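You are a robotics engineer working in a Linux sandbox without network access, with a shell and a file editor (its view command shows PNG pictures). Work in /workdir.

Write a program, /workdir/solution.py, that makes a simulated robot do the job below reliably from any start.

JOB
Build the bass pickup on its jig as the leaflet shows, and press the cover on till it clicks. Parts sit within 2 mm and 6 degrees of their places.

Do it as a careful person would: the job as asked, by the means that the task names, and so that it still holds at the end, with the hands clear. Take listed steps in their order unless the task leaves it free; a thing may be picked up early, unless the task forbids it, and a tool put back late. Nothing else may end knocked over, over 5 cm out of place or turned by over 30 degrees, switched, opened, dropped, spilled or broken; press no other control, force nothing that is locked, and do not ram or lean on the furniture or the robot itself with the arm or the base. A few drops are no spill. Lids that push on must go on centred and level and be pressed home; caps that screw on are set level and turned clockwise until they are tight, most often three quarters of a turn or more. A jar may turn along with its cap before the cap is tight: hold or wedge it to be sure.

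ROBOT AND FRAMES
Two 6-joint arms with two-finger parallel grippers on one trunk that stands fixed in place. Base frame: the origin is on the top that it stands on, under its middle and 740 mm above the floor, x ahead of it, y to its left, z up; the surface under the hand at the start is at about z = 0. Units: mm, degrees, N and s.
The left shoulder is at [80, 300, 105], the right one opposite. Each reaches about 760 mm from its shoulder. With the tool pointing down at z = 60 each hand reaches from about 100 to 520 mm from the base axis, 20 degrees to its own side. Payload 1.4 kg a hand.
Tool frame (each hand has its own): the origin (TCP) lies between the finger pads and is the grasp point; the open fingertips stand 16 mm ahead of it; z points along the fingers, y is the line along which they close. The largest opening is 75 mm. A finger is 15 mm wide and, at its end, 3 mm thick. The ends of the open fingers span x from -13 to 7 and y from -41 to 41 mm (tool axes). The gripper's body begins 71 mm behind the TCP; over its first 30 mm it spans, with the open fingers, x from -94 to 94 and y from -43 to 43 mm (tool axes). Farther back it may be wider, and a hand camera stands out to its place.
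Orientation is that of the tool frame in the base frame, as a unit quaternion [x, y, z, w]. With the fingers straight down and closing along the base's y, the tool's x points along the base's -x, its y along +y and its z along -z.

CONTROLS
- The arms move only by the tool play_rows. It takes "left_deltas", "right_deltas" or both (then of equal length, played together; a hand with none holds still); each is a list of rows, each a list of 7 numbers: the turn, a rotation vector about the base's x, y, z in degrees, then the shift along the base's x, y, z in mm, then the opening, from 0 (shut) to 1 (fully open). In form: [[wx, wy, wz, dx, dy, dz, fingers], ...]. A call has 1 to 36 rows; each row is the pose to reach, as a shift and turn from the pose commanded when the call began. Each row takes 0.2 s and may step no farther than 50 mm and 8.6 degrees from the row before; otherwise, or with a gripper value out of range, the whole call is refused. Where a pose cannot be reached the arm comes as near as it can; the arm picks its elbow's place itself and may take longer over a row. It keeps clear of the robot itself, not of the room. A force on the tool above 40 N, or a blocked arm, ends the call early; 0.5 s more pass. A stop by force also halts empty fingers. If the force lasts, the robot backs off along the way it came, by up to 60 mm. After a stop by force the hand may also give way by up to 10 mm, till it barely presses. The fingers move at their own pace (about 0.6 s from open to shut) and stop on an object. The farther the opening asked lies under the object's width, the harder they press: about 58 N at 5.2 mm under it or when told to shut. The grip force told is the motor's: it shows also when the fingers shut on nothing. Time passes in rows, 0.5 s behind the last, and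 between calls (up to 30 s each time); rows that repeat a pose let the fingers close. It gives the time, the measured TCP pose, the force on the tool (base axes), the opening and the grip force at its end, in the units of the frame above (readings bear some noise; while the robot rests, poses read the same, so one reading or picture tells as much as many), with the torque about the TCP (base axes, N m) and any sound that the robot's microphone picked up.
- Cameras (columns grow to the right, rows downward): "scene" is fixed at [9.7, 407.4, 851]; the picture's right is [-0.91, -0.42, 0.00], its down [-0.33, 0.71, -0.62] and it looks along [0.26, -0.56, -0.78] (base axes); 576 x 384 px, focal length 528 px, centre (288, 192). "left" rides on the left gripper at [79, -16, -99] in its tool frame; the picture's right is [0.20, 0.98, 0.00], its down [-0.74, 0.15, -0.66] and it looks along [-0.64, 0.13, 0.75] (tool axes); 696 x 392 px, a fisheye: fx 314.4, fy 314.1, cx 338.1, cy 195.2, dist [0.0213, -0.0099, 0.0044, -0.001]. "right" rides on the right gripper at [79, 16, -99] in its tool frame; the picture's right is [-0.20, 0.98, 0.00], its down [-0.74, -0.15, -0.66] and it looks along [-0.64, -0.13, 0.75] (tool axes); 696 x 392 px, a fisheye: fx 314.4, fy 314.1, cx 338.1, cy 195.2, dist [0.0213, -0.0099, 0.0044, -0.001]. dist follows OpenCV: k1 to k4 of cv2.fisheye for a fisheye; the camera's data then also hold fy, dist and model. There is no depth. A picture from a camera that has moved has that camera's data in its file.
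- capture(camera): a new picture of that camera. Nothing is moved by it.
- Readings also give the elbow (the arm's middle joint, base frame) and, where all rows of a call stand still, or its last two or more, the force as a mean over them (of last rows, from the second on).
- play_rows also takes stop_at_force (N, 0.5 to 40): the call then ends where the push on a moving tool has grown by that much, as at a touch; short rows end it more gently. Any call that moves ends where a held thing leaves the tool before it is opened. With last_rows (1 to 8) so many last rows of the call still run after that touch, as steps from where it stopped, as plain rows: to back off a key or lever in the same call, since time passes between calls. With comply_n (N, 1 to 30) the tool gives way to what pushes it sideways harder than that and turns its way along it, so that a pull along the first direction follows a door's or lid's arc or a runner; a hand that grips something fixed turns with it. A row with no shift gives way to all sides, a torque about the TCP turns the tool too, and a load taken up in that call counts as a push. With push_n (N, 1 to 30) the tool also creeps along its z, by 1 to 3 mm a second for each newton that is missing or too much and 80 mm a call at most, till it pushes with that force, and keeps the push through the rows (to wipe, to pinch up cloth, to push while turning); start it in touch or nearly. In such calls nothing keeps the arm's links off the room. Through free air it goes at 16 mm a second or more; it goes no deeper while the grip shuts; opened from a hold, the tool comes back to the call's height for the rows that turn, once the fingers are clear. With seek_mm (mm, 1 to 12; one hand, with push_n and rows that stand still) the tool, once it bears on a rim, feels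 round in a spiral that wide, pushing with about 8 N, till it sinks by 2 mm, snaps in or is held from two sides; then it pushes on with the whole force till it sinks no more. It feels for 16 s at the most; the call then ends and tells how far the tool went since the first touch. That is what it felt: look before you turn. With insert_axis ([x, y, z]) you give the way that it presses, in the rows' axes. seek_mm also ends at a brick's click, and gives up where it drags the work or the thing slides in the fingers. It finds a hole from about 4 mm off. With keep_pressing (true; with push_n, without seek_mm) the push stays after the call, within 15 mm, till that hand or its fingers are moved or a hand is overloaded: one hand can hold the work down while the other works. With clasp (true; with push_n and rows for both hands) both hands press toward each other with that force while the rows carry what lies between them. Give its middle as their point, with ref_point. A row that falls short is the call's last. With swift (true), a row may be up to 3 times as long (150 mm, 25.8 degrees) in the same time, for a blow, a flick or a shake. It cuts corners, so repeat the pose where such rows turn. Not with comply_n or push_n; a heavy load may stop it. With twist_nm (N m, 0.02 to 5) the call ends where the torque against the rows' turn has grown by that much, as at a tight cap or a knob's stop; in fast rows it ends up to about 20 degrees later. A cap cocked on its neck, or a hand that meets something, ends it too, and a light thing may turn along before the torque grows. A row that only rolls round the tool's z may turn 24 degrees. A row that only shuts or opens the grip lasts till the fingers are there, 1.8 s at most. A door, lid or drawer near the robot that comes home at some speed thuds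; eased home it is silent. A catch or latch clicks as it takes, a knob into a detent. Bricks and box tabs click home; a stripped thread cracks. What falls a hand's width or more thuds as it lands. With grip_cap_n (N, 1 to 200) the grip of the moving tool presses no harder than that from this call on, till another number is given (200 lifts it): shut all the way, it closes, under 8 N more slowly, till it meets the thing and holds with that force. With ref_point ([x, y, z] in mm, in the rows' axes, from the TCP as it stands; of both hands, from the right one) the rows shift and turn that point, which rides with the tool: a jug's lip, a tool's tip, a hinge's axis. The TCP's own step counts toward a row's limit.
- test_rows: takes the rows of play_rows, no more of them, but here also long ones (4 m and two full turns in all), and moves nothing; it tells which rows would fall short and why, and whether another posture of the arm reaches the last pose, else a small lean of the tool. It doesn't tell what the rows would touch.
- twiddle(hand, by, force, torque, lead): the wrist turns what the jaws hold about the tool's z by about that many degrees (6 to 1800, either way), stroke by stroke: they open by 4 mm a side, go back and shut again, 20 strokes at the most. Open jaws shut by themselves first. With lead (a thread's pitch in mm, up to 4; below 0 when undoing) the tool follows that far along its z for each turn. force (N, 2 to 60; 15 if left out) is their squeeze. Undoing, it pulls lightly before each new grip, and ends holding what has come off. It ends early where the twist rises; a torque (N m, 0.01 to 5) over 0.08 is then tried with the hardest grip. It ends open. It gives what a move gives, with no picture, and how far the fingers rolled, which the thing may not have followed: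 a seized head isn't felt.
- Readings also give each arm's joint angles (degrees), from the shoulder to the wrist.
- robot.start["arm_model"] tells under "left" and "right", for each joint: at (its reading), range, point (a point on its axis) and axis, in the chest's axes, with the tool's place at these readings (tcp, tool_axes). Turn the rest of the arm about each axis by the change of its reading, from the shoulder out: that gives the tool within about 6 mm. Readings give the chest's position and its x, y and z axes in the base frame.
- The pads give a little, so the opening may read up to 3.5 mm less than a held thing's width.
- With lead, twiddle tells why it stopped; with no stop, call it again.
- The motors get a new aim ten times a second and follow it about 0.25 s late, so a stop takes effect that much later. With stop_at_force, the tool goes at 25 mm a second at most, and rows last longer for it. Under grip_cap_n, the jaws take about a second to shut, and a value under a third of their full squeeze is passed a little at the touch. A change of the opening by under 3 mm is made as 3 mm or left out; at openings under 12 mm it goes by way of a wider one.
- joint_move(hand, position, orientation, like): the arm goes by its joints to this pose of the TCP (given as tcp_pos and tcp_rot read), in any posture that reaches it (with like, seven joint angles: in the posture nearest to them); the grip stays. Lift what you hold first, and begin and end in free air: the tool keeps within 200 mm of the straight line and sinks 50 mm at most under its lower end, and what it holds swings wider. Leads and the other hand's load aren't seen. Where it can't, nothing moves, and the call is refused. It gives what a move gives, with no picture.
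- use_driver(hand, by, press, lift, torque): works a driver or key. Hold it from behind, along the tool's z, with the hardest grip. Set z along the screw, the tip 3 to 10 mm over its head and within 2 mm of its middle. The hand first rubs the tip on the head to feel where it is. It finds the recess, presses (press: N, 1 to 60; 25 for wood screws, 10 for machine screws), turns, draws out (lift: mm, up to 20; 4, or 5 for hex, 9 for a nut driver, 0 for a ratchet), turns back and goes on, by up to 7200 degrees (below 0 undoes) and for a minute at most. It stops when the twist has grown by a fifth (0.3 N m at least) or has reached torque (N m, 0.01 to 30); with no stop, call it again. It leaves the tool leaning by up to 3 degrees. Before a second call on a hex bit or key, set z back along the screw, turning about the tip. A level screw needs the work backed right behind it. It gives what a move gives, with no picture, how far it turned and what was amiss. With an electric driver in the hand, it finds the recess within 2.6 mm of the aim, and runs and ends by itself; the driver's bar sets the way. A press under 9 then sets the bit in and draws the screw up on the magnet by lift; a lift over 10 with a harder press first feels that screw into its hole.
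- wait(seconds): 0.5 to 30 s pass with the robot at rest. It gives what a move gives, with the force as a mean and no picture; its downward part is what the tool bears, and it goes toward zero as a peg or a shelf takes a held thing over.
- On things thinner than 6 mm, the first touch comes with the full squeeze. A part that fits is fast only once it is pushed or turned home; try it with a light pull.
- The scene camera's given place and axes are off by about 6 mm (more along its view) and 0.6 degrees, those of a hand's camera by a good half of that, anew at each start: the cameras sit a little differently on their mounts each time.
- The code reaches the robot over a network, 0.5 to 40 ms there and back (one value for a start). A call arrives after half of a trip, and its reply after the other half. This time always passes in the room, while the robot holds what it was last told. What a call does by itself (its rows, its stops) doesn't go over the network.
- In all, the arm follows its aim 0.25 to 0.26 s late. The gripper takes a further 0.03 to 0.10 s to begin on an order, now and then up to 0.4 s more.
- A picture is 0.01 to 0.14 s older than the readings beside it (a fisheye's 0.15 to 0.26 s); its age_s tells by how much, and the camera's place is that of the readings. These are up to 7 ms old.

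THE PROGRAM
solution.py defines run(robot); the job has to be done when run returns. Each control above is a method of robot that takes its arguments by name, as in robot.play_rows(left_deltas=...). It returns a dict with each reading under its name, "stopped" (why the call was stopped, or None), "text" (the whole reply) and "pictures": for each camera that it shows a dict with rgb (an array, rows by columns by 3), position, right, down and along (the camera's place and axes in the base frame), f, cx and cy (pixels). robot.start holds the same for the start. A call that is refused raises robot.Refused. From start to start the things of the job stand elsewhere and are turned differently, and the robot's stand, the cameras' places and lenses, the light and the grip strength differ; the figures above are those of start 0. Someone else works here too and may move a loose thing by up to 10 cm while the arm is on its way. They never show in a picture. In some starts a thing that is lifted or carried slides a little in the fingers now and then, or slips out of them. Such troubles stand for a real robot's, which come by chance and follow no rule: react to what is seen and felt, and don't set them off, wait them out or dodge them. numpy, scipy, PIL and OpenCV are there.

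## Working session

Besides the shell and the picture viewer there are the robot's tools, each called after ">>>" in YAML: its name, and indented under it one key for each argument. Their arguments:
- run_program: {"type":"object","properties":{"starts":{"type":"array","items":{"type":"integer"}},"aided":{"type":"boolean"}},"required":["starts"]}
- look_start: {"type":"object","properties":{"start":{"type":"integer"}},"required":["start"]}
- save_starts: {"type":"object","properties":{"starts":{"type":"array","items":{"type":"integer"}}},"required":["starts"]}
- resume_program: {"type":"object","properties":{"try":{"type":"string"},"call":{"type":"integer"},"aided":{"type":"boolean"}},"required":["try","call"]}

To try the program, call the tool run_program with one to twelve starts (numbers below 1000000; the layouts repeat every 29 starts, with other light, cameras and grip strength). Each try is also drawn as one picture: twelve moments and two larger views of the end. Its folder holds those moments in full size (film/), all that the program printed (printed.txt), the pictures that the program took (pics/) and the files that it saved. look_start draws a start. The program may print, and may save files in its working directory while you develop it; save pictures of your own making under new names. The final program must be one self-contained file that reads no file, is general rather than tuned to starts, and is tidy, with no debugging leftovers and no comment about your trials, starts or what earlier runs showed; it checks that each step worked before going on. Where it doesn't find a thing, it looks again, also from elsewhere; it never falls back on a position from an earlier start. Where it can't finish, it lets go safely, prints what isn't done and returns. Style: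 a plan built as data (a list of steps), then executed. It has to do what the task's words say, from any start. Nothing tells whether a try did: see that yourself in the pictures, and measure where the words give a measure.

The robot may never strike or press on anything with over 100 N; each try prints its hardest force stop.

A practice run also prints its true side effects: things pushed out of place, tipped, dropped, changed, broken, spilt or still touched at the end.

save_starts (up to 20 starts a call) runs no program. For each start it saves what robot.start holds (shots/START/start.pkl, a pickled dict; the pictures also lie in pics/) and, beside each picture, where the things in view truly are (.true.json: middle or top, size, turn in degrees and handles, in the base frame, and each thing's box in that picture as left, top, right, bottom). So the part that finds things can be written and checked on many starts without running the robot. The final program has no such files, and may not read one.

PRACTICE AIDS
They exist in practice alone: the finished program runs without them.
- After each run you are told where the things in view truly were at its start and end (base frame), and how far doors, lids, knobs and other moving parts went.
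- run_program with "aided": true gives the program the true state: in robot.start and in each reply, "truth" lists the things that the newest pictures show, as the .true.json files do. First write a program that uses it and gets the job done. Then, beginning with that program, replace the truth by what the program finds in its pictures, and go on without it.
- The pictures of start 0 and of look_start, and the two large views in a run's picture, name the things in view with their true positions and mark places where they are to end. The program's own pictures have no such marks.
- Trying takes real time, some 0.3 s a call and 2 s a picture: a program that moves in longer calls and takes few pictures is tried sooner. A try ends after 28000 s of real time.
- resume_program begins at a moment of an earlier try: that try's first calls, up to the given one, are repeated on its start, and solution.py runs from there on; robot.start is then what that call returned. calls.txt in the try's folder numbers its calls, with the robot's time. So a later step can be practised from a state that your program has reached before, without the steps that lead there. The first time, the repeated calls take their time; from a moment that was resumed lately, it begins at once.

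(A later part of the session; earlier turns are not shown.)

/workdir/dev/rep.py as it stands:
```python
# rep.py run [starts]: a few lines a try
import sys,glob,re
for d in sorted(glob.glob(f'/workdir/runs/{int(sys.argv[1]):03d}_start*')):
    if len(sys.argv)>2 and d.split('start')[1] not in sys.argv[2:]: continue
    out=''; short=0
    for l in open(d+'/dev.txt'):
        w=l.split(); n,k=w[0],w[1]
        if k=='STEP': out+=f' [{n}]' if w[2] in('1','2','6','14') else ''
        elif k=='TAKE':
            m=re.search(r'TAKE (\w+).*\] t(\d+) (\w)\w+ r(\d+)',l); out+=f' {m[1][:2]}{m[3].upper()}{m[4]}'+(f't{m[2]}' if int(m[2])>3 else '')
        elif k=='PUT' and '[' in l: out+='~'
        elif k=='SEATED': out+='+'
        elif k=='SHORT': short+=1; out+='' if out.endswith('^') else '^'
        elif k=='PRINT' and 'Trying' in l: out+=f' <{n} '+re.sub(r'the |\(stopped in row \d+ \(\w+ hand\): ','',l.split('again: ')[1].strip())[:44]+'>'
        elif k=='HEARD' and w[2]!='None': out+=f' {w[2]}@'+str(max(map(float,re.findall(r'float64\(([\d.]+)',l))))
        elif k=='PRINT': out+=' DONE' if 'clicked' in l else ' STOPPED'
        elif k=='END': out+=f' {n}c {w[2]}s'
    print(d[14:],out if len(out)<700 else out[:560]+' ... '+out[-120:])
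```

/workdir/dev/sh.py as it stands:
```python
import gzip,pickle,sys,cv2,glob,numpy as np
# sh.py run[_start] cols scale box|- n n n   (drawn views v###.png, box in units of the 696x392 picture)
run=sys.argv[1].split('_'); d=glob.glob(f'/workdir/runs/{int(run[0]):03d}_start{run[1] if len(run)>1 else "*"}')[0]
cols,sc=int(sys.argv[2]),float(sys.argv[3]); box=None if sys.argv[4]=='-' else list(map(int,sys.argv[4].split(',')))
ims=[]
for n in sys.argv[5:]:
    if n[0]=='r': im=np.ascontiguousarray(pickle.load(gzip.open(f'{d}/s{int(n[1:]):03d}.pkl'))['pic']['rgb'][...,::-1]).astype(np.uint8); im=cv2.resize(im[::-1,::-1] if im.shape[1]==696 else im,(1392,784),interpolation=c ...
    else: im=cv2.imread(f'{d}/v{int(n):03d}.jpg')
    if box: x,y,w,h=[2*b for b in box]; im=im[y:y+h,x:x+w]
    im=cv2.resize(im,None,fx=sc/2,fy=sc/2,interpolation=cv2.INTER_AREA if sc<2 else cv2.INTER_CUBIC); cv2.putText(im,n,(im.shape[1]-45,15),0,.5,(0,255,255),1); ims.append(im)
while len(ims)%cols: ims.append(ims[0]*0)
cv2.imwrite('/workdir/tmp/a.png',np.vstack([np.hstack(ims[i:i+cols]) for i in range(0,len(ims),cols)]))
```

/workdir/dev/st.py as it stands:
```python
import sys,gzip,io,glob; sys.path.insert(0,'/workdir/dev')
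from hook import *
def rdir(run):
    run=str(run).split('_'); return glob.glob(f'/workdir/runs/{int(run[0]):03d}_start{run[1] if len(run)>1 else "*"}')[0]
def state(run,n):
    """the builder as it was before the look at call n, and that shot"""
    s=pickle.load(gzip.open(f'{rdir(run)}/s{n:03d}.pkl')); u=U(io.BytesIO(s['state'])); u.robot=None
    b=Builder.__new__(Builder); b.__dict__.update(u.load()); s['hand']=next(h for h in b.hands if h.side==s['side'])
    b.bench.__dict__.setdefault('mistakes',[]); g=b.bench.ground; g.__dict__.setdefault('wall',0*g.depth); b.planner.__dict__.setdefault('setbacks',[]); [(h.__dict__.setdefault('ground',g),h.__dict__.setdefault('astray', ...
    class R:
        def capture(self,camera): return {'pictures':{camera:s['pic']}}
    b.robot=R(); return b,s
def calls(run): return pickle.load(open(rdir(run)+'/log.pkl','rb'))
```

>>> run_program:
  starts: [0,12,1,13,14,15,16,18,19,21,22,23]
  aided: true

```text
start 0: the program ran to its end; ended at 696 s after 587 calls; force stops 0; side effects: none; picture: runs/020_start0/film.png
truly, at the start (base frame, mm): brass base plate middle [246.0, 12.0, 15.0], turned -169.0 degrees; alnico bar middle [358.0, 151.0, 18.0], turned -91.0 degrees; wound coil middle [107.0, -56.0, 6.0], turned -55.0 degrees; wound coil middle [172.0, -227.0, 6.0], turned 179.0 degrees; pole piece middle [346.0, -345.0, 11.0], turned -29.0 degrees; pole piece middle [490.0, -22.0, 11.0], turned 120.0 degrees; pole piece middle [292.0, -137.0, 11.0], turned 124.0 degrees; pole piece middle [405.0, -265.0, 11.0], turned 37.0 degrees; pole piece middle [448.0, -141.0, 11.0], turned 33.0 degrees; pole piece middle [475.0, 72.0, 11.0], turned -123.0 degrees; pole piece middle [394.0, -106.0, 11.0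], turned 8.0 degrees; pole piece middle [360.0, -68.0, 20.0], turned 128.0 degrees; pickup cover middle [483.0, 166.0, 11.0], turned -74.0 degrees; knurled post nut middle [398.0, -385.0, 5.0], turned 90.0 degrees; knurled post nut middle [458.0, -385.0, 5.0], turned 90.0 degrees; brass saddle middle [318.0, -385.0, 8.0], turned -79.0 degrees
truly, at the end (base frame, mm): brass base plate middle [328.0, -50.0, 29.0], turned -90.0 degrees; wound coil middle [313.0, -50.0, 35.0], turned -90.0 degrees; pole piece middle [343.0, -78.0, 34.0], turned 18.0 degrees; pole piece middle [313.0, -21.0, 34.0], turned 138.0 degrees; pole piece middle [313.0, -78.0, 34.0], turned 126.0 degrees; pole piece middle [343.0, -60.0, 34.0], turned 73.0 degrees; pole piece middle [343.0, -22.0, 34.0], turned 64.0 degrees; pole piece middle [343.0, -41.0, 34.0], turned -17.0 degrees; pole piece middle [313.0, -40.0, 34.0], turned 37.0 degrees; pole piece middle [313.0, -59.0, 34.0], turned 146.0 degrees; pickup cover middle [328.0, -50.0, 33.0], turned -90.0 degrees; brass saddle middle [258.0, -445.0, 8.0], turned -84.0 degrees; brass saddle middle [258.0, -385.0, 8.0], turned -99.0 degrees; brass saddle middle [318.0, -445.0, 8.0], turned -94.0 degrees; brass saddle middle [318.0, -385.0, 8.0], turned -79.0 degrees; knurled post nut middle [398.0, -385.0, 5.0], turned 90.0 degrees
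587 The pickup is built and its cover has clicked.

start 12: the program ran to its end; ended at 372 s after 258 calls; force stops 0; side effects: none; picture: runs/020_start12/film.png
truly, at the start (base frame, mm): brass base plate middle [249.0, 471.0, 21.0], turned -111.0 degrees; alnico bar middle [358.0, 485.0, 18.0], turned -90.0 degrees; wound coil middle [468.0, 226.0, 6.0], turned -9.0 degrees; wound coil middle [422.0, 328.0, 6.0], turned 114.0 degrees; pole piece middle [214.0, 368.0, 11.0], turned 118.0 degrees; pole piece middle [234.0, 239.0, 11.0], turned -2.0 degrees; pole piece middle [334.0, 406.0, 11.0], turned -11.0 degrees; pole piece middle [427.0, 406.0, 11.0], turned -95.0 degrees; pole piece middle [238.0, 274.0, 11.0], turned 174.0 degrees; pole piece middle [544.0, 67.0, 11.0], turned -88.0 degrees; pole piece middle [459.0, 169.0, 11.0], turned -78.0 degrees; pickup cover middle [441.0, 508.0, 11.0], turned -94.0 degrees; red bass body middle [383.0, -374.0, 32.0], turned -90.0 degrees; bridge bar middle [438.0, -95.0, 5.0], turned -90.0 degrees; pickup leaflet middle [642.0, 315.0, 133.0], turned -90.0 degrees; brass saddle middle [318.0, -95.0, 8.0], turned -94.0 degrees
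truly, at the end (base frame, mm): brass base plate middle [328.0, 300.0, 29.0], turned 90.0 degrees; alnico bar middle [370.0, 387.0, 9.0], turned 127.0 degrees; wound coil middle [468.0, 226.0, 6.0], turned -9.0 degrees; pole piece middle [214.0, 368.0, 11.0], turned 118.0 degrees; pole piece middle [234.0, 239.0, 11.0], turned -2.0 degrees; pole piece middle [327.0, 419.0, 5.0], turned 29.0 degrees; pole piece middle [427.0, 406.0, 11.0], turned -95.0 degrees; pole piece middle [238.0, 274.0, 11.0], turned 174.0 degrees; pole piece middle [185.0, 223.0, 11.0], turned 127.0 degrees; pole piece middle [544.0, 67.0, 11.0], turned -88.0 degrees; pole piece middle [459.0, 169.0, 11.0], turned -78.0 degrees; pickup cover middle [441.0, 508.0, 11.0], turned -94.0 degrees; red bass body middle [383.0, -374.0, 32.0], turned -90.0 degrees; brass saddle middle [258.0, -95.0, 8.0], turned -84.0 degrees; brass saddle middle [258.0, -35.0, 8.0], turned -99.0 degrees
91 Trying again: the left arm stopped (stopped in row 21 (left hand): the held thing left the tool; the commanded
258 Stopped, as no bar is to be seen. Not done: lay the bar between the studs; set the first coil on its posts; se

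start 1: the program ran to its end; ended at 626 s after 554 calls; force stops 0; side effects: none; picture: runs/020_start1/film.png
truly, at the start (base frame, mm): brass base plate middle [210.0, -174.0, 19.0], turned -84.0 degrees; alnico bar middle [358.0, 35.0, 18.0], turned -90.0 degrees; wound coil middle [185.0, -193.0, 6.0], turned -4.0 degrees; wound coil middle [414.0, -186.0, 6.0], turned 156.0 degrees; pole piece middle [389.0, -362.0, 11.0], turned 153.0 degrees; pole piece middle [457.0, -71.0, 11.0], turned 144.0 degrees; pole piece middle [420.0, -21.0, 11.0], turned 159.0 degrees; pole piece middle [354.0, -257.0, 11.0], turned 114.0 degrees; pole piece middle [385.0, -236.0, 11.0], turned -27.0 degrees; pole piece middle [276.0, -228.0, 11.0], turned -128.0 degrees; pole piece middle [342.0, -322.0, 11.0], turned -151.0 degrees; pole piece middle [268.0, -194.0, 11.0], turned -6.0 degrees; pickup cover middle [302.0, 157.0, 11.0], turned 22.0 degrees; knurled post nut middle [398.0, -485.0, 5.0], turned 90.0 degrees; knurled post nut middle [458.0, -485.0, 5.0], turned 90.0 degrees; brass saddle middle [318.0, -485.0, 8.0], turned -79.0 degrees
truly, at the end (base frame, mm): brass base plate middle [328.0, -150.0, 29.0], turned -90.0 degrees; alnico bar middle [329.0, -150.0, 26.0], turned -90.0 degrees; wound coil middle [313.0, -150.0, 35.0], turned -90.0 degrees; pole piece middle [343.0, -179.0, 34.0], turned -167.0 degrees; pole piece middle [343.0, -141.0, 34.0], turned 62.0 degrees; pole piece middle [313.0, -178.0, 34.0], turned 139.0 degrees; pole piece middle [313.0, -160.0, 34.0], turned -17.0 degrees; pole piece middle [313.0, -141.0, 34.0], turned -109.0 degrees; pole piece middle [343.0, -160.0, 34.0], turned -124.0 degrees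; pole piece middle [313.0, -122.0, 34.0], turned -9.0 degrees; pickup cover middle [328.0, -150.0, 33.0], turned 90.0 degrees; brass saddle middle [258.0, -485.0, 8.0], turned -99.0 degrees; brass saddle middle [258.0, -545.0, 8.0], turned -84.0 degrees; brass saddle middle [318.0, -485.0, 8.0], turned -79.0 degrees; brass saddle middle [318.0, -545.0, 8.0], turned -94.0 degrees; knurled post nut middle [398.0, -485.0, 5.0], turned 90.0 degrees
42 Trying again: the base plate isn't where it was.
554 The pickup is built and its cover has clicked.

start 13: the program ran to its end; ended at 642 s after 556 calls; force stops 0; side effects: none; picture: runs/020_start13/film.png
truly, at the start (base frame, mm): brass base plate middle [388.0, 88.0, 15.0], turned 95.0 degrees; alnico bar middle [358.0, 335.0, 18.0], turned -90.0 degrees; wound coil middle [483.0, 241.0, 6.0], turned -82.0 degrees; wound coil middle [383.0, -134.0, 6.0], turned 177.0 degrees; pole piece middle [283.0, 253.0, 11.0], turned -38.0 degrees; pole piece middle [214.0, -79.0, 11.0], turned 88.0 degrees; pole piece middle [237.0, -146.0, 11.0], turned 150.0 degrees; pole piece middle [262.0, 71.0, 11.0], turned 42.0 degrees; pole piece middle [271.0, 159.0, 11.0], turned 43.0 degrees; pole piece middle [235.0, 134.0, 11.0], turned -63.0 degrees; pole piece middle [394.0, 206.0, 11.0], turned 83.0 degrees; pole piece middle [190.0, 129.0, 11.0], turned 97.0 degrees; pickup cover middle [208.0, 241.0, 11.0], turned -52.0 degrees; bridge bar middle [438.0, -245.0, 5.0], turned -90.0 degrees; brass saddle middle [318.0, -245.0, 8.0], turned -94.0 degrees; knurled post nut middle [398.0, -185.0, 5.0], turned 90.0 degrees
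truly, at the end (base frame, mm): brass base plate middle [328.0, 150.0, 29.0], turned 90.0 degrees; wound coil middle [313.0, 150.0, 35.0], turned -90.0 degrees; wound coil middle [343.0, 150.0, 35.0], turned -90.0 degrees; pole piece middle [313.0, 179.0, 34.0], turned -56.0 degrees; pole piece middle [343.0, 141.0, 34.0], turned 143.0 degrees; pole piece middle [343.0, 122.0, 34.0], turned 101.0 degrees; pole piece middle [343.0, 179.0, 34.0], turned 79.0 degrees; pole piece middle [313.0, 122.0, 34.0], turned 65.0 degrees; pole piece middle [313.0, 141.0, 34.0], turned -57.0 degrees; pole piece middle [313.0, 160.0, 34.0], turned 86.0 degrees; pole piece middle [343.0, 160.0, 34.0], turned 116.0 degrees; pickup cover middle [328.0, 150.0, 33.0], turned -90.0 degrees; red bass body middle [383.0, -524.0, 32.0], turned -90.0 degrees; brass saddle middle [258.0, -245.0, 8.0], turned -84.0 degrees; brass saddle middle [318.0, -245.0, 8.0], turned -94.0 degrees; brass saddle middle [258.0, -185.0, 8.0], turned -99.0 degrees
556 The pickup is built and its cover has clicked.

start 14: the program ran to its end; ended at 830 s after 798 calls; force stops 0; side effects: none; picture: runs/020_start14/film.png
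truly, at the start (base frame, mm): brass base plate middle [185.0, -90.0, 16.0], turned 111.0 degrees; alnico bar middle [358.0, 135.0, 18.0], turned -90.0 degrees; wound coil middle [186.0, -153.0, 6.0], turned -148.0 degrees; wound coil middle [481.0, 22.0, 6.0], turned 83.0 degrees; pole piece middle [389.0, -149.0, 11.0], turned -148.0 degrees; pole piece middle [383.0, -266.0, 11.0], turned -13.0 degrees; pole piece middle [399.0, -51.0, 11.0], turned 18.0 degrees; pole piece middle [425.0, 24.0, 11.0], turned -11.0 degrees; pole piece middle [135.0, -301.0, 11.0], turned 11.0 degrees; pole piece middle [347.0, -158.0, 11.0], turned -118.0 degrees; pole piece middle [357.0, -39.0, 20.0], turned -21.0 degrees; pole piece middle [472.0, -322.0, 11.0], turned 61.0 degrees; pickup cover middle [197.0, 148.0, 11.0], turned 115.0 degrees; knurled post nut middle [398.0, -385.0, 5.0], turned 90.0 degrees; knurled post nut middle [458.0, -385.0, 5.0], turned 90.0 degrees; brass saddle middle [318.0, -385.0, 8.0], turned -79.0 degrees
truly, at the end (base frame, mm): brass base plate middle [328.0, -50.0, 29.0], turned 90.0 degrees; wound coil middle [313.0, -50.0, 35.0], turned -90.0 degrees; pole piece middle [343.0, -78.0, 34.0], turned -127.0 degrees; pole piece middle [343.0, -59.0, 34.0], turned 17.0 degrees; pole piece middle [313.0, -59.0, 34.0], turned 32.0 degrees; pole piece middle [313.0, -21.0, 34.0], turned 30.0 degrees; pole piece middle [343.0, -21.0, 34.0], turned 11.0 degrees; pole piece middle [313.0, -40.0, 34.0], turned -89.0 degrees; pole piece middle [313.0, -78.0, 34.0], turned -20.0 degrees; pole piece middle [343.0, -40.0, 34.0], turned 173.0 degrees; pickup cover middle [328.0, -50.0, 33.0], turned 90.0 degrees; brass saddle middle [258.0, -445.0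, 8.0], turned -84.0 degrees; brass saddle middle [258.0, -385.0, 8.0], turned -99.0 degrees; brass saddle middle [318.0, -445.0, 8.0], turned -94.0 degrees; brass saddle middle [318.0, -385.0, 8.0], turned -79.0 degrees; knurled post nut middle [398.0, -385.0, 5.0], turned 90.0 degrees
125 Trying again: the bar can't be set down as it is held.
587 Trying again: the right arm doesn't get there.
671 Trying again: no hand gets at the pole piece.
798 The pickup is built and its cover has clicked.

start 15: the program ran to its end; ended at 644 s after 568 calls; force stops 0; side effects: none; picture: runs/020_start15/film.png
truly, at the start (base frame, mm): brass base plate middle [245.0, 246.0, 14.0], turned -24.0 degrees; alnico bar middle [333.0, 393.0, 8.0], turned -82.0 degrees; wound coil middle [383.0, -27.0, 6.0], turned -43.0 degrees; wound coil middle [421.0, 120.0, 6.0], turned 89.0 degrees; pole piece middle [113.0, 26.0, 11.0], turned -36.0 degrees; pole piece middle [513.0, 224.0, 11.0], turned 161.0 degrees; pole piece middle [142.0, -57.0, 11.0], turned 125.0 degrees; pole piece middle [430.0, -106.0, 11.0], turned -174.0 degrees; pole piece middle [105.0, 85.0, 11.0], turned -6.0 degrees; pole piece middle [459.0, -50.0, 11.0], turned -22.0 degrees; pole piece middle [276.0, 149.0, 11.0], turned -99.0 degrees; pole piece middle [492.0, 117.0, 11.0], turned 83.0 degrees; pickup cover middle [366.0, 500.0, 11.0], turned -173.0 degrees; bridge bar middle [438.0, -195.0, 5.0], turned -90.0 degrees; brass saddle middle [318.0, -195.0, 8.0], turned -94.0 degrees; red bass body middle [383.0, -474.0, 32.0], turned -90.0 degrees
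truly, at the end (base frame, mm): brass base plate middle [328.0, 200.0, 29.0], turned -90.0 degrees; wound coil middle [343.0, 200.0, 35.0], turned -90.0 degrees; wound coil middle [313.0, 201.0, 35.0], turned 90.0 degrees; pole piece middle [343.0, 191.0, 34.0], turned 33.0 degrees; pole piece middle [313.0, 210.0, 34.0], turned -137.0 degrees; pole piece middle [343.0, 210.0, 34.0], turned -178.0 degrees; pole piece middle [342.0, 229.0, 34.0], turned -123.0 degrees; pole piece middle [313.0, 229.0, 34.0], turned 59.0 degrees; pole piece middle [343.0, 172.0, 34.0], turned -12.0 degrees; pole piece middle [313.0, 172.0, 34.0], turned -90.0 degrees; pole piece middle [313.0, 191.0, 34.0], turned 146.0 degrees; pickup cover middle [328.0, 200.0, 33.0], turned 90.0 degrees; red bass body middle [383.0, -474.0, 32.0], turned -90.0 degrees; brass saddle middle [318.0, -195.0, 8.0], turned -94.0 degrees; brass saddle middle [258.0, -135.0, 8.0], turned -99.0 degrees; brass saddle middle [318.0, -135.0, 8.0], turned -79.0 degrees
434 Trying again: the fingers have missed the pole piece.
568 The pickup is built and its cover has clicked.

start 16: the program ran to its end; ended at 655 s after 545 calls; force stops 0; side effects: none; picture: runs/020_start16/film.png
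truly, at the start (base frame, mm): brass base plate middle [230.0, 191.0, 12.0], turned 61.0 degrees; alnico bar middle [358.0, 135.0, 18.0], turned -90.0 degrees; wound coil middle [417.0, -74.0, 6.0], turned -97.0 degrees; wound coil middle [128.0, -147.0, 6.0], turned 105.0 degrees; pole piece middle [474.0, -128.0, 11.0], turned -108.0 degrees; pole piece middle [447.0, -166.0, 11.0], turned -143.0 degrees; pole piece middle [188.0, -162.0, 11.0], turned 19.0 degrees; pole piece middle [464.0, 41.0, 11.0], turned 21.0 degrees; pole piece middle [349.0, -216.0, 11.0], turned -97.0 degrees; pole piece middle [516.0, 47.0, 11.0], turned -142.0 degrees; pole piece middle [445.0, -204.0, 11.0], turned 63.0 degrees; pickup cover middle [182.0, -36.0, 11.0], turned -175.0 degrees; knurled post nut middle [398.0, -385.0, 5.0], turned 90.0 degrees; knurled post nut middle [458.0, -385.0, 5.0], turned 90.0 degrees; brass saddle middle [318.0, -385.0, 8.0], turned -79.0 degrees; bridge bar middle [438.0, -445.0, 5.0], turned -90.0 degrees
truly, at the end (base frame, mm): brass base plate middle [328.0, -50.0, 29.0], turned 90.0 degrees; alnico bar middle [327.0, -50.0, 26.0], turned -90.0 degrees; wound coil middle [313.0, -50.0, 35.0], turned -90.0 degrees; wound coil middle [342.0, -50.0, 35.0], turned 90.0 degrees; pole piece middle [313.0, -21.0, 34.0], turned -126.0 degrees; pole piece middle [343.0, -78.0, 34.0], turned -123.0 degrees; pole piece middle [312.0, -59.0, 34.0], turned 17.0 degrees; pole piece middle [313.0, -40.0, 34.0], turned 43.0 degrees; pole piece middle [313.0, -78.0, 34.0], turned -80.0 degrees; pole piece middle [342.0, -40.0, 34.0], turned -101.0 degrees; pole piece middle [343.0, -21.0, 34.0], turned -167.0 degrees; pole piece middle [343.0,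 -59.0, 34.0], turned 90.0 degrees; pickup cover middle [328.0, -50.0, 33.0], turned -90.0 degrees; brass saddle middle [258.0, -445.0, 8.0], turned -84.0 degrees; brass saddle middle [258.0, -385.0, 8.0], turned -99.0 degrees; brass saddle middle [318.0, -445.0, 8.0], turned -94.0 degrees
545 The pickup is built and its cover has clicked.

start 18: the program ran to its end; ended at 804 s after 689 calls; force stops 0; side effects: none; picture: runs/020_start18/film.png
truly, at the start (base frame, mm): brass base plate middle [247.0, 212.0, 19.0], turned 120.0 degrees; alnico bar middle [336.0, 141.0, 8.0], turned -98.0 degrees; wound coil middle [126.0, -139.0, 6.0], turned -75.0 degrees; wound coil middle [386.0, -222.0, 6.0], turned 33.0 degrees; pole piece middle [374.0, -299.0, 11.0], turned -176.0 degrees; pole piece middle [166.0, -335.0, 11.0], turned 22.0 degrees; pole piece middle [400.0, 55.0, 11.0], turned 167.0 degrees; pole piece middle [257.0, -71.0, 11.0], turned 105.0 degrees; pickup cover middle [424.0, -1.0, 11.0], turned -174.0 degrees; knurled post nut middle [398.0, -385.0, 5.0], turned 90.0 degrees; knurled post nut middle [458.0, -385.0, 5.0], turned 90.0 degrees; brass saddle middle [318.0, -385.0, 8.0], turned -79.0 degrees; bridge bar middle [438.0, -445.0, 5.0], turned -90.0 degrees; brass saddle middle [258.0, -385.0, 8.0], turned -99.0 degrees; brass saddle middle [318.0, -445.0, 8.0], turned -94.0 degrees; brass saddle middle [258.0, -445.0, 8.0], turned -84.0 degrees
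truly, at the end (base frame, mm): brass base plate middle [328.0, -50.0, 29.0], turned 90.0 degrees; alnico bar middle [328.0, -50.0, 26.0], turned 90.0 degrees; wound coil middle [343.0, -50.0, 35.0], turned -90.0 degrees; wound coil middle [313.0, -50.0, 35.0], turned 90.0 degrees; pole piece middle [343.0, -60.0, 34.0], turned -83.0 degrees; pole piece middle [313.0, -60.0, 34.0], turned 35.0 degrees; pole piece middle [342.0, -22.0, 34.0], turned 74.0 degrees; pole piece middle [343.0, -79.0, 34.0], turned 56.0 degrees; pole piece middle [313.0, -79.0, 34.0], turned 103.0 degrees; pole piece middle [313.0, -22.0, 34.0], turned -170.0 degrees; pole piece middle [313.0, -41.0, 34.0], turned 139.0 degrees; pickup cover middle [328.0, -50.0, 33.0], turned -89.0 degrees; brass saddle middle [258.0, -445.0, 8.0], turned -84.0 degrees; brass saddle middle [258.0, -385.0, 8.0], turned -99.0 degrees; brass saddle middle [318.0, -445.0, 8.0], turned -94.0 degrees; brass saddle middle [318.0, -385.0, 8.0], turned -79.0 degrees
689 The pickup is built and its cover has clicked.

start 19: the program ran to its end; ended at 679 s after 599 calls; force stops 0; side effects: none; picture: runs/020_start19/film.png
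truly, at the start (base frame, mm): brass base plate middle [170.0, 179.0, 9.0], turned -1.0 degrees; alnico bar middle [358.0, 235.0, 18.0], turned -90.0 degrees; wound coil middle [176.0, -113.0, 6.0], turned -105.0 degrees; wound coil middle [203.0, 103.0, 6.0], turned 28.0 degrees; pole piece middle [301.0, 24.0, 20.0], turned -101.0 degrees; pole piece middle [321.0, -182.0, 11.0], turned 130.0 degrees; pole piece middle [412.0, 30.0, 11.0], turned 51.0 degrees; pole piece middle [500.0, -206.0, 11.0], turned 85.0 degrees; pole piece middle [396.0, -143.0, 11.0], turned 167.0 degrees; pole piece middle [279.0, -250.0, 11.0], turned 1.0 degrees; pickup cover middle [421.0, -64.0, 11.0], turned 59.0 degrees; knurled post nut middle [398.0, -285.0, 5.0], turned 90.0 degrees; knurled post nut middle [458.0, -285.0, 5.0], turned 90.0 degrees; bridge bar middle [438.0, -345.0, 5.0], turned -90.0 degrees; brass saddle middle [318.0, -285.0, 8.0], turned -79.0 degrees; brass saddle middle [318.0, -345.0, 8.0], turned -94.0 degrees
truly, at the end (base frame, mm): brass base plate middle [328.0, 50.0, 29.0], turned -90.0 degrees; alnico bar middle [328.0, 50.0, 26.0], turned -90.0 degrees; wound coil middle [343.0, 50.0, 35.0], turned -90.0 degrees; wound coil middle [313.0, 50.0, 35.0], turned -90.0 degrees; pole piece middle [313.0, 79.0, 34.0], turned -92.0 degrees; pole piece middle [313.0, 41.0, 34.0], turned 11.0 degrees; pole piece middle [342.0, 41.0, 34.0], turned 50.0 degrees; pole piece middle [313.0, 60.0, 34.0], turned 36.0 degrees; pole piece middle [313.0, 21.0, 34.0], turned 26.0 degrees; pole piece middle [343.0, 79.0, 34.0], turned -66.0 degrees; pickup cover middle [328.0, 50.0, 33.0], turned 90.0 degrees; brass saddle middle [258.0, -345.0, 8.0], turned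 -84.0 degrees; brass saddle middle [318.0, -345.0, 8.0], turned -94.0 degrees; brass saddle middle [258.0, -285.0, 8.0], turned -99.0 degrees; brass saddle middle [318.0, -285.0, 8.0], turned -79.0 degrees; red bass body middle [383.0, -624.0, 32.0], turned -90.0 degrees
599 The pickup is built and its cover has clicked.

start 21: the program ran to its end; ended at 676 s after 589 calls; force stops 0; side effects: none; picture: runs/020_start21/film.png
truly, at the start (base frame, mm): brass base plate middle [426.0, 413.0, 9.0], turned -121.0 degrees; alnico bar middle [358.0, 435.0, 18.0], turned -90.0 degrees; wound coil middle [489.0, 218.0, 6.0], turned -121.0 degrees; wound coil middle [382.0, 27.0, 6.0], turned 49.0 degrees; pole piece middle [260.0, -53.0, 11.0], turned 49.0 degrees; pole piece middle [238.0, 314.0, 11.0], turned 115.0 degrees; pole piece middle [309.0, 180.0, 20.0], turned -47.0 degrees; pole piece middle [248.0, 187.0, 11.0], turned -106.0 degrees; pole piece middle [392.0, 152.0, 11.0], turned 41.0 degrees; pickup cover middle [400.0, 273.0, 11.0], turned -92.0 degrees; red bass body middle [383.0, -424.0, 32.0], turned -90.0 degrees; bridge bar middle [438.0, -145.0, 5.0], turned -90.0 degrees; brass saddle middle [318.0, -145.0, 8.0], turned -94.0 degrees; brass saddle middle [258.0, -145.0, 8.0], turned -84.0 degrees; bridge leaflet middle [642.0, -280.0, 133.0], turned -90.0 degrees; knurled post nut middle [398.0, -85.0, 5.0], turned 90.0 degrees
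truly, at the end (base frame, mm): brass base plate middle [328.0, 250.0, 29.0], turned 90.0 degrees; wound coil middle [343.0, 250.0, 35.0], turned 90.0 degrees; wound coil middle [313.0, 250.0, 35.0], turned -90.0 degrees; pole piece middle [313.0, 222.0, 34.0], turned -4.0 degrees; pole piece middle [313.0, 241.0, 34.0], turned 95.0 degrees; pole piece middle [313.0, 279.0, 34.0], turned 156.0 degrees; pole piece middle [343.0, 279.0, 34.0], turned 114.0 degrees; pole piece middle [313.0, 260.0, 34.0], turned -22.0 degrees; pole piece middle [343.0, 241.0, 34.0], turned -85.0 degrees; pole piece middle [343.0, 260.0, 34.0], turned 56.0 degrees; pole piece middle [343.0, 222.0, 34.0], turned -155.0 degrees; pickup cover middle [328.0, 250.0, 33.0], turned -89.0 degrees; red bass body middle [383.0, -424.0, 32.0], turned -90.0 degrees; brass saddle middle [258.0, -145.0, 8.0], turned -84.0 degrees; brass saddle middle [318.0, -145.0, 8.0], turned -94.0 degrees; brass saddle middle [258.0, -85.0, 8.0], turned -99.0 degrees
92 Trying again: the left arm stopped (stopped in row 11 (left hand): the held thing left the tool; the commanded
176 Trying again: the coil isn't where it was.
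589 The pickup is built and its cover has clicked.

start 22: the program ran to its end; ended at 856 s after 703 calls; force stops 0; side effects: none; picture: runs/020_start22/film.png
truly, at the start (base frame, mm): brass base plate middle [173.0, 26.0, 9.0], turned -176.0 degrees; alnico bar middle [337.0, 249.0, 8.0], turned -101.0 degrees; wound coil middle [359.0, -125.0, 6.0], turned 108.0 degrees; wound coil middle [462.0, 13.0, 6.0], turned -173.0 degrees; pole piece middle [267.0, 70.0, 11.0], turned -105.0 degrees; pole piece middle [283.0, -243.0, 11.0], turned 54.0 degrees; pole piece middle [124.0, -138.0, 11.0], turned -164.0 degrees; pole piece middle [239.0, 151.0, 11.0], turned 60.0 degrees; pole piece middle [245.0, 113.0, 11.0], turned -25.0 degrees; pole piece middle [515.0, -159.0, 11.0], turned 24.0 degrees; pole piece middle [427.0, -60.0, 11.0], turned 164.0 degrees; pole piece middle [362.0, 38.0, 20.0], turned -175.0 degrees; pickup cover middle [456.0, 138.0, 11.0], turned -112.0 degrees; knurled post nut middle [398.0, -285.0, 5.0], turned 90.0 degrees; knurled post nut middle [458.0, -285.0, 5.0], turned 90.0 degrees; bridge bar middle [438.0, -345.0, 5.0], turned -90.0 degrees
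truly, at the end (base frame, mm): brass base plate middle [328.0, 50.0, 29.0], turned -90.0 degrees; wound coil middle [343.0, 51.0, 35.0], turned 90.0 degrees; wound coil middle [313.0, 50.0, 35.0], turned 90.0 degrees; pole piece middle [313.0, 79.0, 34.0], turned -101.0 degrees; pole piece middle [343.0, 79.0, 34.0], turned 77.0 degrees; pole piece middle [343.0, 60.0, 34.0], turned -141.0 degrees; pole piece middle [314.0, 41.0, 34.0], turned 51.0 degrees; pole piece middle [313.0, 60.0, 34.0], turned -14.0 degrees; pole piece middle [343.0, 22.0, 34.0], turned 33.0 degrees; pole piece middle [314.0, 22.0, 34.0], turned 179.0 degrees; pole piece middle [343.0, 41.0, 34.0], turned -168.0 degrees; pickup cover middle [328.0, 50.0, 33.0], turned -89.0 degrees; brass saddle middle [258.0, -345.0, 8.0], turned -84.0 degrees; brass saddle middle [318.0, -345.0, 8.0], turned -94.0 degrees; brass saddle middle [258.0, -285.0, 8.0], turned -99.0 degrees; brass saddle middle [318.0, -285.0, 8.0], turned -79.0 degrees
703 The pickup is built and its cover has clicked.

start 23: the program ran to its end; ended at 655 s after 565 calls; force stops 0; side effects: none; picture: runs/020_start23/film.png
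truly, at the start (base frame, mm): brass base plate middle [274.0, 329.0, 16.0], turned -120.0 degrees; alnico bar middle [358.0, 435.0, 18.0], turned -90.0 degrees; wound coil middle [205.0, 171.0, 6.0], turned -97.0 degrees; wound coil middle [469.0, 119.0, 6.0], turned -9.0 degrees; pole piece middle [460.0, 193.0, 11.0], turned -157.0 degrees; pole piece middle [255.0, 219.0, 11.0], turned -130.0 degrees; pole piece middle [263.0, 170.0, 11.0], turned 8.0 degrees; pole piece middle [84.0, 39.0, 11.0], turned 66.0 degrees; pole piece middle [54.0, 82.0, 11.0], turned -51.0 degrees; pole piece middle [385.0, 105.0, 11.0], turned 52.0 degrees; pole piece middle [411.0, 24.0, 11.0], turned 47.0 degrees; pickup cover middle [426.0, 275.0, 11.0], turned 107.0 degrees; red bass body middle [383.0, -424.0, 32.0], turned -90.0 degrees; bridge bar middle [438.0, -145.0, 5.0], turned -90.0 degrees; brass saddle middle [318.0, -145.0, 8.0], turned -94.0 degrees; brass saddle middle [258.0, -145.0, 8.0], turned -84.0 degrees
truly, at the end (base frame, mm): brass base plate middle [328.0, 250.0, 29.0], turned 90.0 degrees; wound coil middle [343.0, 250.0, 35.0], turned -90.0 degrees; wound coil middle [313.0, 249.0, 35.0], turned -90.0 degrees; pole piece middle [343.0, 259.0, 34.0], turned 150.0 degrees; pole piece middle [313.0, 240.0, 34.0], turned -76.0 degrees; pole piece middle [343.0, 221.0, 34.0], turned -121.0 degrees; pole piece middle [343.0, 240.0, 34.0], turned 28.0 degrees; pole piece middle [313.0, 278.0, 34.0], turned 141.0 degrees; pole piece middle [313.0, 259.0, 34.0], turned 6.0 degrees; pole piece middle [343.0, 278.0, 34.0], turned 86.0 degrees; pole piece middle [313.0, 221.0, 34.0], turned -22.0 degrees; pickup cover middle [328.0, 250.0, 33.0], turned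 90.0 degrees; red bass body middle [383.0, -424.0, 32.0], turned -90.0 degrees; brass saddle middle [318.0, -85.0, 8.0], turned -79.0 degrees; bridge bar middle [438.0, -145.0, 5.0], turned -90.0 degrees; knurled post nut middle [398.0, -85.0, 5.0], turned 90.0 degrees
565 The pickup is built and its cover has clicked.
```

```bash
cd /workdir && python3 dev/rep.py 20 && awk '$1>=74 && $1<=110' runs/020_start12/dev.txt | cut -c1-220
```

```text
020_start0  [38] poR370~ [76] baR353t5+ baL319+ coR238+ coR125+ [225] poR275+ poR305+ poR378+ poR504+ poR412+ poL460+ poR342+ poR287+ [530] coL428+ snap@17.2 DONE 587c 788s
020_start1  [38] [38] baR204t9 <42 base plate isn't where it was.> baR253+ baR457+ coR381+ coR173+ [192] poR243+ poR237+ poR340+ poR306+ poR468+ poR464+ poR292+ poR343+ [494] coR524+ snap@20.1 DONE 554c 752s
020_start12  [30] [30] baL257t17+ baL352 <91 left arm stopped held thing left tool; comma> STOPPED 258c 346s
020_start13  [38] [38] baL389t10+ baL298+ coL426+ coR366+ [192] poL254+ poL242+ poL346+ poL226+ poL306+ poL216+ poL411+ poL482+ [500] coL158+ snap@12.6 DONE 556c 738s
020_start14  [38] poR400~ [73] baR247t6+ baL338 <125 bar can't be set down as it is held.>~ baR317+ coR197+ coR534+ [258] poR298+ poR425+ poR324+ poL456+ poR367+ poR329+ poR417+ poR79^ <587 right arm doesn't get there.> <671 no hand gets at pole piece.>^ poR79^+ [734] coL203+ snap@17.8 DONE 798c 957s
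020_start15  [36] [36] baL179t5+ baL276+ coL390+ coL448+ [189] poL251+ poL455+ poL446+ poL215+ poL519+ poL275+ poL538 <434 fingers have missed pole piece.> poL362+ poL538+ [518] coL356+ snap@16.2 DONE 568c 751s
020_start16  [38] [38] baL197t6+ baL335+ coR412+ coR165+ [186] poR288+ poR181+ poL474+ poR436+ poR397+ poR383+ poL516+ poR113+ [494] coR287+ snap@15.7 DONE 545c 757s
020_start18  [38] poR373~ [73] baL202t9+ baL314~ baR301~ baL303+ coR328+ coR171+ [308] poR296+ poR350+ poR302+ poR267+ poR486+ poR284+ poR306+ poR104+ [626] coR465+ snap@19.6 DONE 689c 856s
020_start19  [38] poL355~ [75] baL153+ baL288+ coL234+ coL425+ [228] poL303+ poL430+ poL269+ poR290+ poR350+ poR266+ poR427+ poR203+ [542] coR412+ snap@21.0 DONE 599c 779s
020_start21  [36] poL277~ [68] baL384 <92 left arm stopped held thing left tool; comma> baL343t7+ baL328+ coL438 <176 coil isn't where it was.> coL395+ coL422+ [250] poL180+ poL363+ poL219+ poL286+ poL230+ poL300+ poL406+ poL380+ [539] coL342+ snap@14.4 DONE 589c 778s
020_start22  [38] poL396~ [73] baR343+ baL277~ baL299+ coL491+ coR343+ [266] poL307+ poL261+ poL230+ poR435+ poR473+ poL301+ poL443+ poR226+ [588] coL424+ snap@12.6 DONE 703c 994s
020_start23  [34] [34] baL236t13+ baL344+ coL206+ coL462+ [194] poL226+ poL254+ poL431+ poL394+ poL459+ poL463+ poL216+ poL261+ [512] coL385+ snap@12.1 DONE 565c 764s
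75   look l 0.6s co92 ba94 po96 st94
86   look l 0.4s co95 ba94 st96
89   look l 0.6s co95 *ba75 st95
89   held w 18.3 [-1.5  0.3  0.4 -0.   0.1 -0.1]
90 PUT bar on base plate
91   HEARD None STOP stopped in row 21 (left hand): the held thing left the tool; the commanded pose is now the measured one [np.float64(0.9), np.float64(1.4)]
91 PRINT Trying again: the left arm stopped (stopped in row 21 (left hand): the held thing left the tool; the commanded pose is now the measured one).
91 RECOVER
95   look l 0.5s co98 po96 po92 ra100 ba90 ji92 st96 -pole@334,412,11
98   look l 0.5s co100 po98 po98 ra99 ba92 ji93 st96 po78 +pole@324,424,5t90
101   look l 0.5s co100 po98 ba93 po96 po83 ji94 st97 po78
104   look l 0.5s co97 co100 po91 ra100 ba84 po93 po80 po96 ji92 st100 po88
107   look l 0.4s co99 co100 ra100 ba86 po75 po90 po93 po87 ji91 co100 st95 po87
110   look l 0.5s co100 co100 ra96 ba78 po91 po87 po93 ji91 st100 po64
```

```bash
cd /workdir && python3 dev/sh.py 20_12 2 1.0 - r89 r95 r98 r101
```

```text
(no output)
```

View /workdir/tmp/a.png

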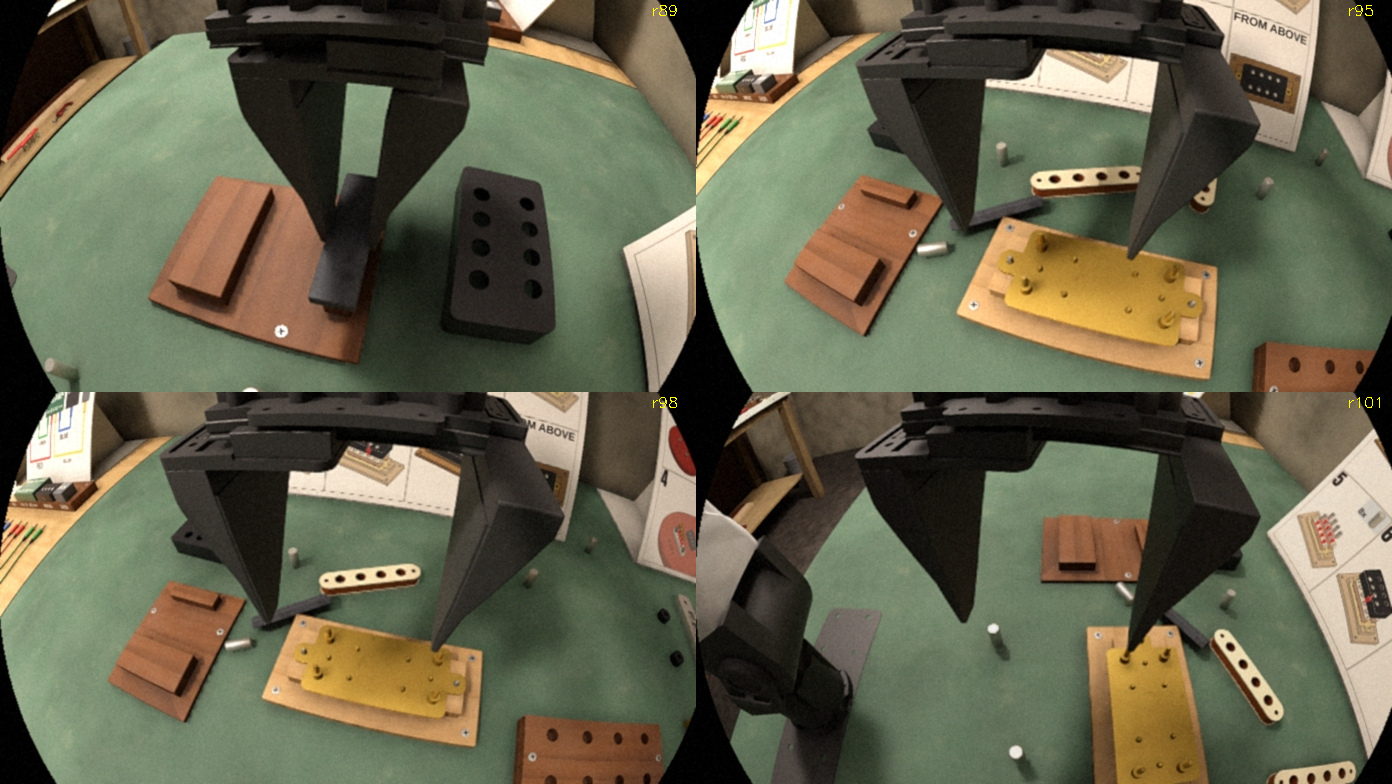

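```bash
cd /workdir && sed -n 130,175p src/20_shapes.py && cat dev/viz.py | head -40 && python3 - <<'E'
import sys; sys.path.insert(0,'/workdir/dev')
from st import *
L=calls('20_12'); print(L[90][2]['text'][:600])
b,s=state('20_12',95); print([ (t['name'],t['centre'],t['yaw'],t['tilt']) for t in s['truth'] if 'bar' in t['name']], s['truth'][0].keys())
E
```

```text
def bar_shape(lx=69.8, ly=18.7, h=6):
    s = Shape((lx, ly, h))
    s.block(lx, ly, 0, 0, h, (22, 7, 0), LIGHT, ANY, DARK)
    s.paint(np.linspace(-30, 30, 7), (-5, 0, 5), h)
    return s


def coil_shape(lx=94.9, ly=19, h=12, inner=9.5, outer=28.5, r=4.95, end=41, end_r=2.1):
    s = Shape((lx, ly, h))
    s.block(lx, ly, ly / 2, 0, h, (20, 0, 4), LIGHT, LIGHT)
    for i in (-1, 1):
        s.ring(i * inner, 0, h, r, DARK)
        s.ring(i * outer, 0, h, r, DARK)
        s.ring(i * end, 0, h, end_r, DARK, 2)
    s.paint((-36, -19, 0, 19, 36), (-4, 0, 4), h)
    return s


def pole_shape(r=4.75, h=22.1, rim=4.05, bevel=.6):
    s = Shape((2 * r, 2 * r, h))
    for radius, z, facing, weight in ((rim, h, 0, 1.15), (r, bevel, 1, .5)):
        s.level(*rounded(2 * radius, 2 * radius, radius, (0, 0, 4)), z, HUE, facing, weight)
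    s.solids.append(prism(2 * r, 2 * r, r, 0, h))
    s.flank(0, 0, r, 1, h - 1, HUE, 7, .7)
    s.paint((-1.3, 1.3), (-1.3, 1.3), h - 2)
    return s


def cover_shape(lx=101.9, ly=55.4, r=5.4, h=21.7, inner=9.5, outer=28.5, row=15, hole=5.4):
    s = Shape((lx, ly, h))
    s.block(lx, ly, r, 0, h, (24, 12, 3), ANY, DARK, DARK)
    for x, y in itertools.product((-outer, -inner, inner, outer), (-row, row)):
        s.ring(x, y, h, hole, ANY, 2, .7)
    s.paint((-43, -19, 0, 19, 43), (-22, -4, 4, 22), h)
    return s


def fingers_shape(width):
    """The outline of the open fingers as their camera sees it, in the tool frame."""
    s = Shape()
    for side in (-1, 1):
        for a, b, out, n in (((-8.2, 0, 13.5), (-57, 2.5, -45), (0, -1, 0), 14),
                             ((7, 0, 16), (-8.2, 0, 13.5), (0, -1, 1), 4),
                             ((7.4, 2.9, 16), (7.6, 7.7, -11.9), (0, 1, 0), 8),
                             ((7.6, 7.7, -11.9), (7.8, 23.5, -50), (0, 1, 0), 12)):
            a, b = (np.add(p, (0, width / 2, 0)) * (1, side, 1) for p in (a, b))
from lib import *
np.set_printoptions(precision=2,suppress=True,linewidth=170)
def draw(rgb,fits,scale=2,box=None,text=''):
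    im=cv2.resize(np.ascontiguousarray(rgb).astype(np.uint8),None,fx=scale,fy=scale,interpolation=cv2.INTER_CUBIC)
    for f in fits:
        if f is None or not len(f.points): continue
        uv=f.view.pixels(apply(f.C,f.points)); good=getattr(f,'good',np.zeros(len(uv),bool))
        for p,g in zip(uv,good): cv2.circle(im,tuple(int(x) for x in ((p+.5)*scale-.5)*8),8,(0,255,255) if g else (255,0,0),-1,cv2.LINE_AA,3)
    im=im[::-1,::-1]
    if box is not None:
        x,y,w,h=[int(b*scale) for b in box]; im=im[y:y+h,x:x+w]
    im=im.copy(); cv2.putText(im,text,(5,15),0,.5,(255,255,0),1); return im
def sheet(ims,cols,path='/workdir/tmp/a.png'):
    ims=list(ims)
    while len(ims)%cols: ims.append(ims[0]*0)
    cv2.imwrite(path,np.vstack([np.hstack(ims[i:i+cols]) for i in range(0,len(ims),cols)])[...,::-1])
PAL=np.array([(40,110,60),(230,180,110),(130,60,20),(255,230,0),(255,255,220),(0,0,0),(70,90,200),(170,170,170),(255,0,255)],np.uint8)
def describe(b):
    return '; '.join(f"{t.kind.name[:5]} {t.middle[0]:.0f},{t.middle[1]:.0f},{t.middle[2]:.1f} y{heading(t.T):.0f} t{tilt(t.T):.0f} h{t.hits}" for t in sorted(b.things,key=lambda t:KINDS.index(t.kind)))
time: 120.2
left_tcp_pos: [330.1, 332.5, 67.3]
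left_tcp_rot: [0.457, 0.889, -0.028, -0.028]
left_ft_force: [0.0, 0.9, -0.1]
left_torque: [0.03, -0.01, 0.01]
left_grip_width: 0.0
left_gripper_force: 44.5
left_joint angles: [-0.1, 10.6, 0.0, 106.7, 67.1, 88.7, -54.6]
left_elbow: [128.9, 300.0, 364.8]
right_tcp_pos: [161.1, -459.8, 121.5]
right_tcp_rot: [0.448, 0.894, -0.007, 0.024]
right_ft_force: [-0.9, 0.8, -0.7]
right_torque: [-0.03, 0.03, 0.02]
right_grip_width: 75.0
right_gripper_force: 0.0
right_joint angles: [-57.3, -11.2, 0.0, 115.0, 73.4, 89.3, -4.2]
right_elbow: [43.0, -274.0, 364.1]
l
[('alnico bar', [370.0, 387.0, 9.0], 127.0, 139)] dict_keys(['name', 'centre', 'size', 'yaw', 'tilt', 'foot_top_z'])
```

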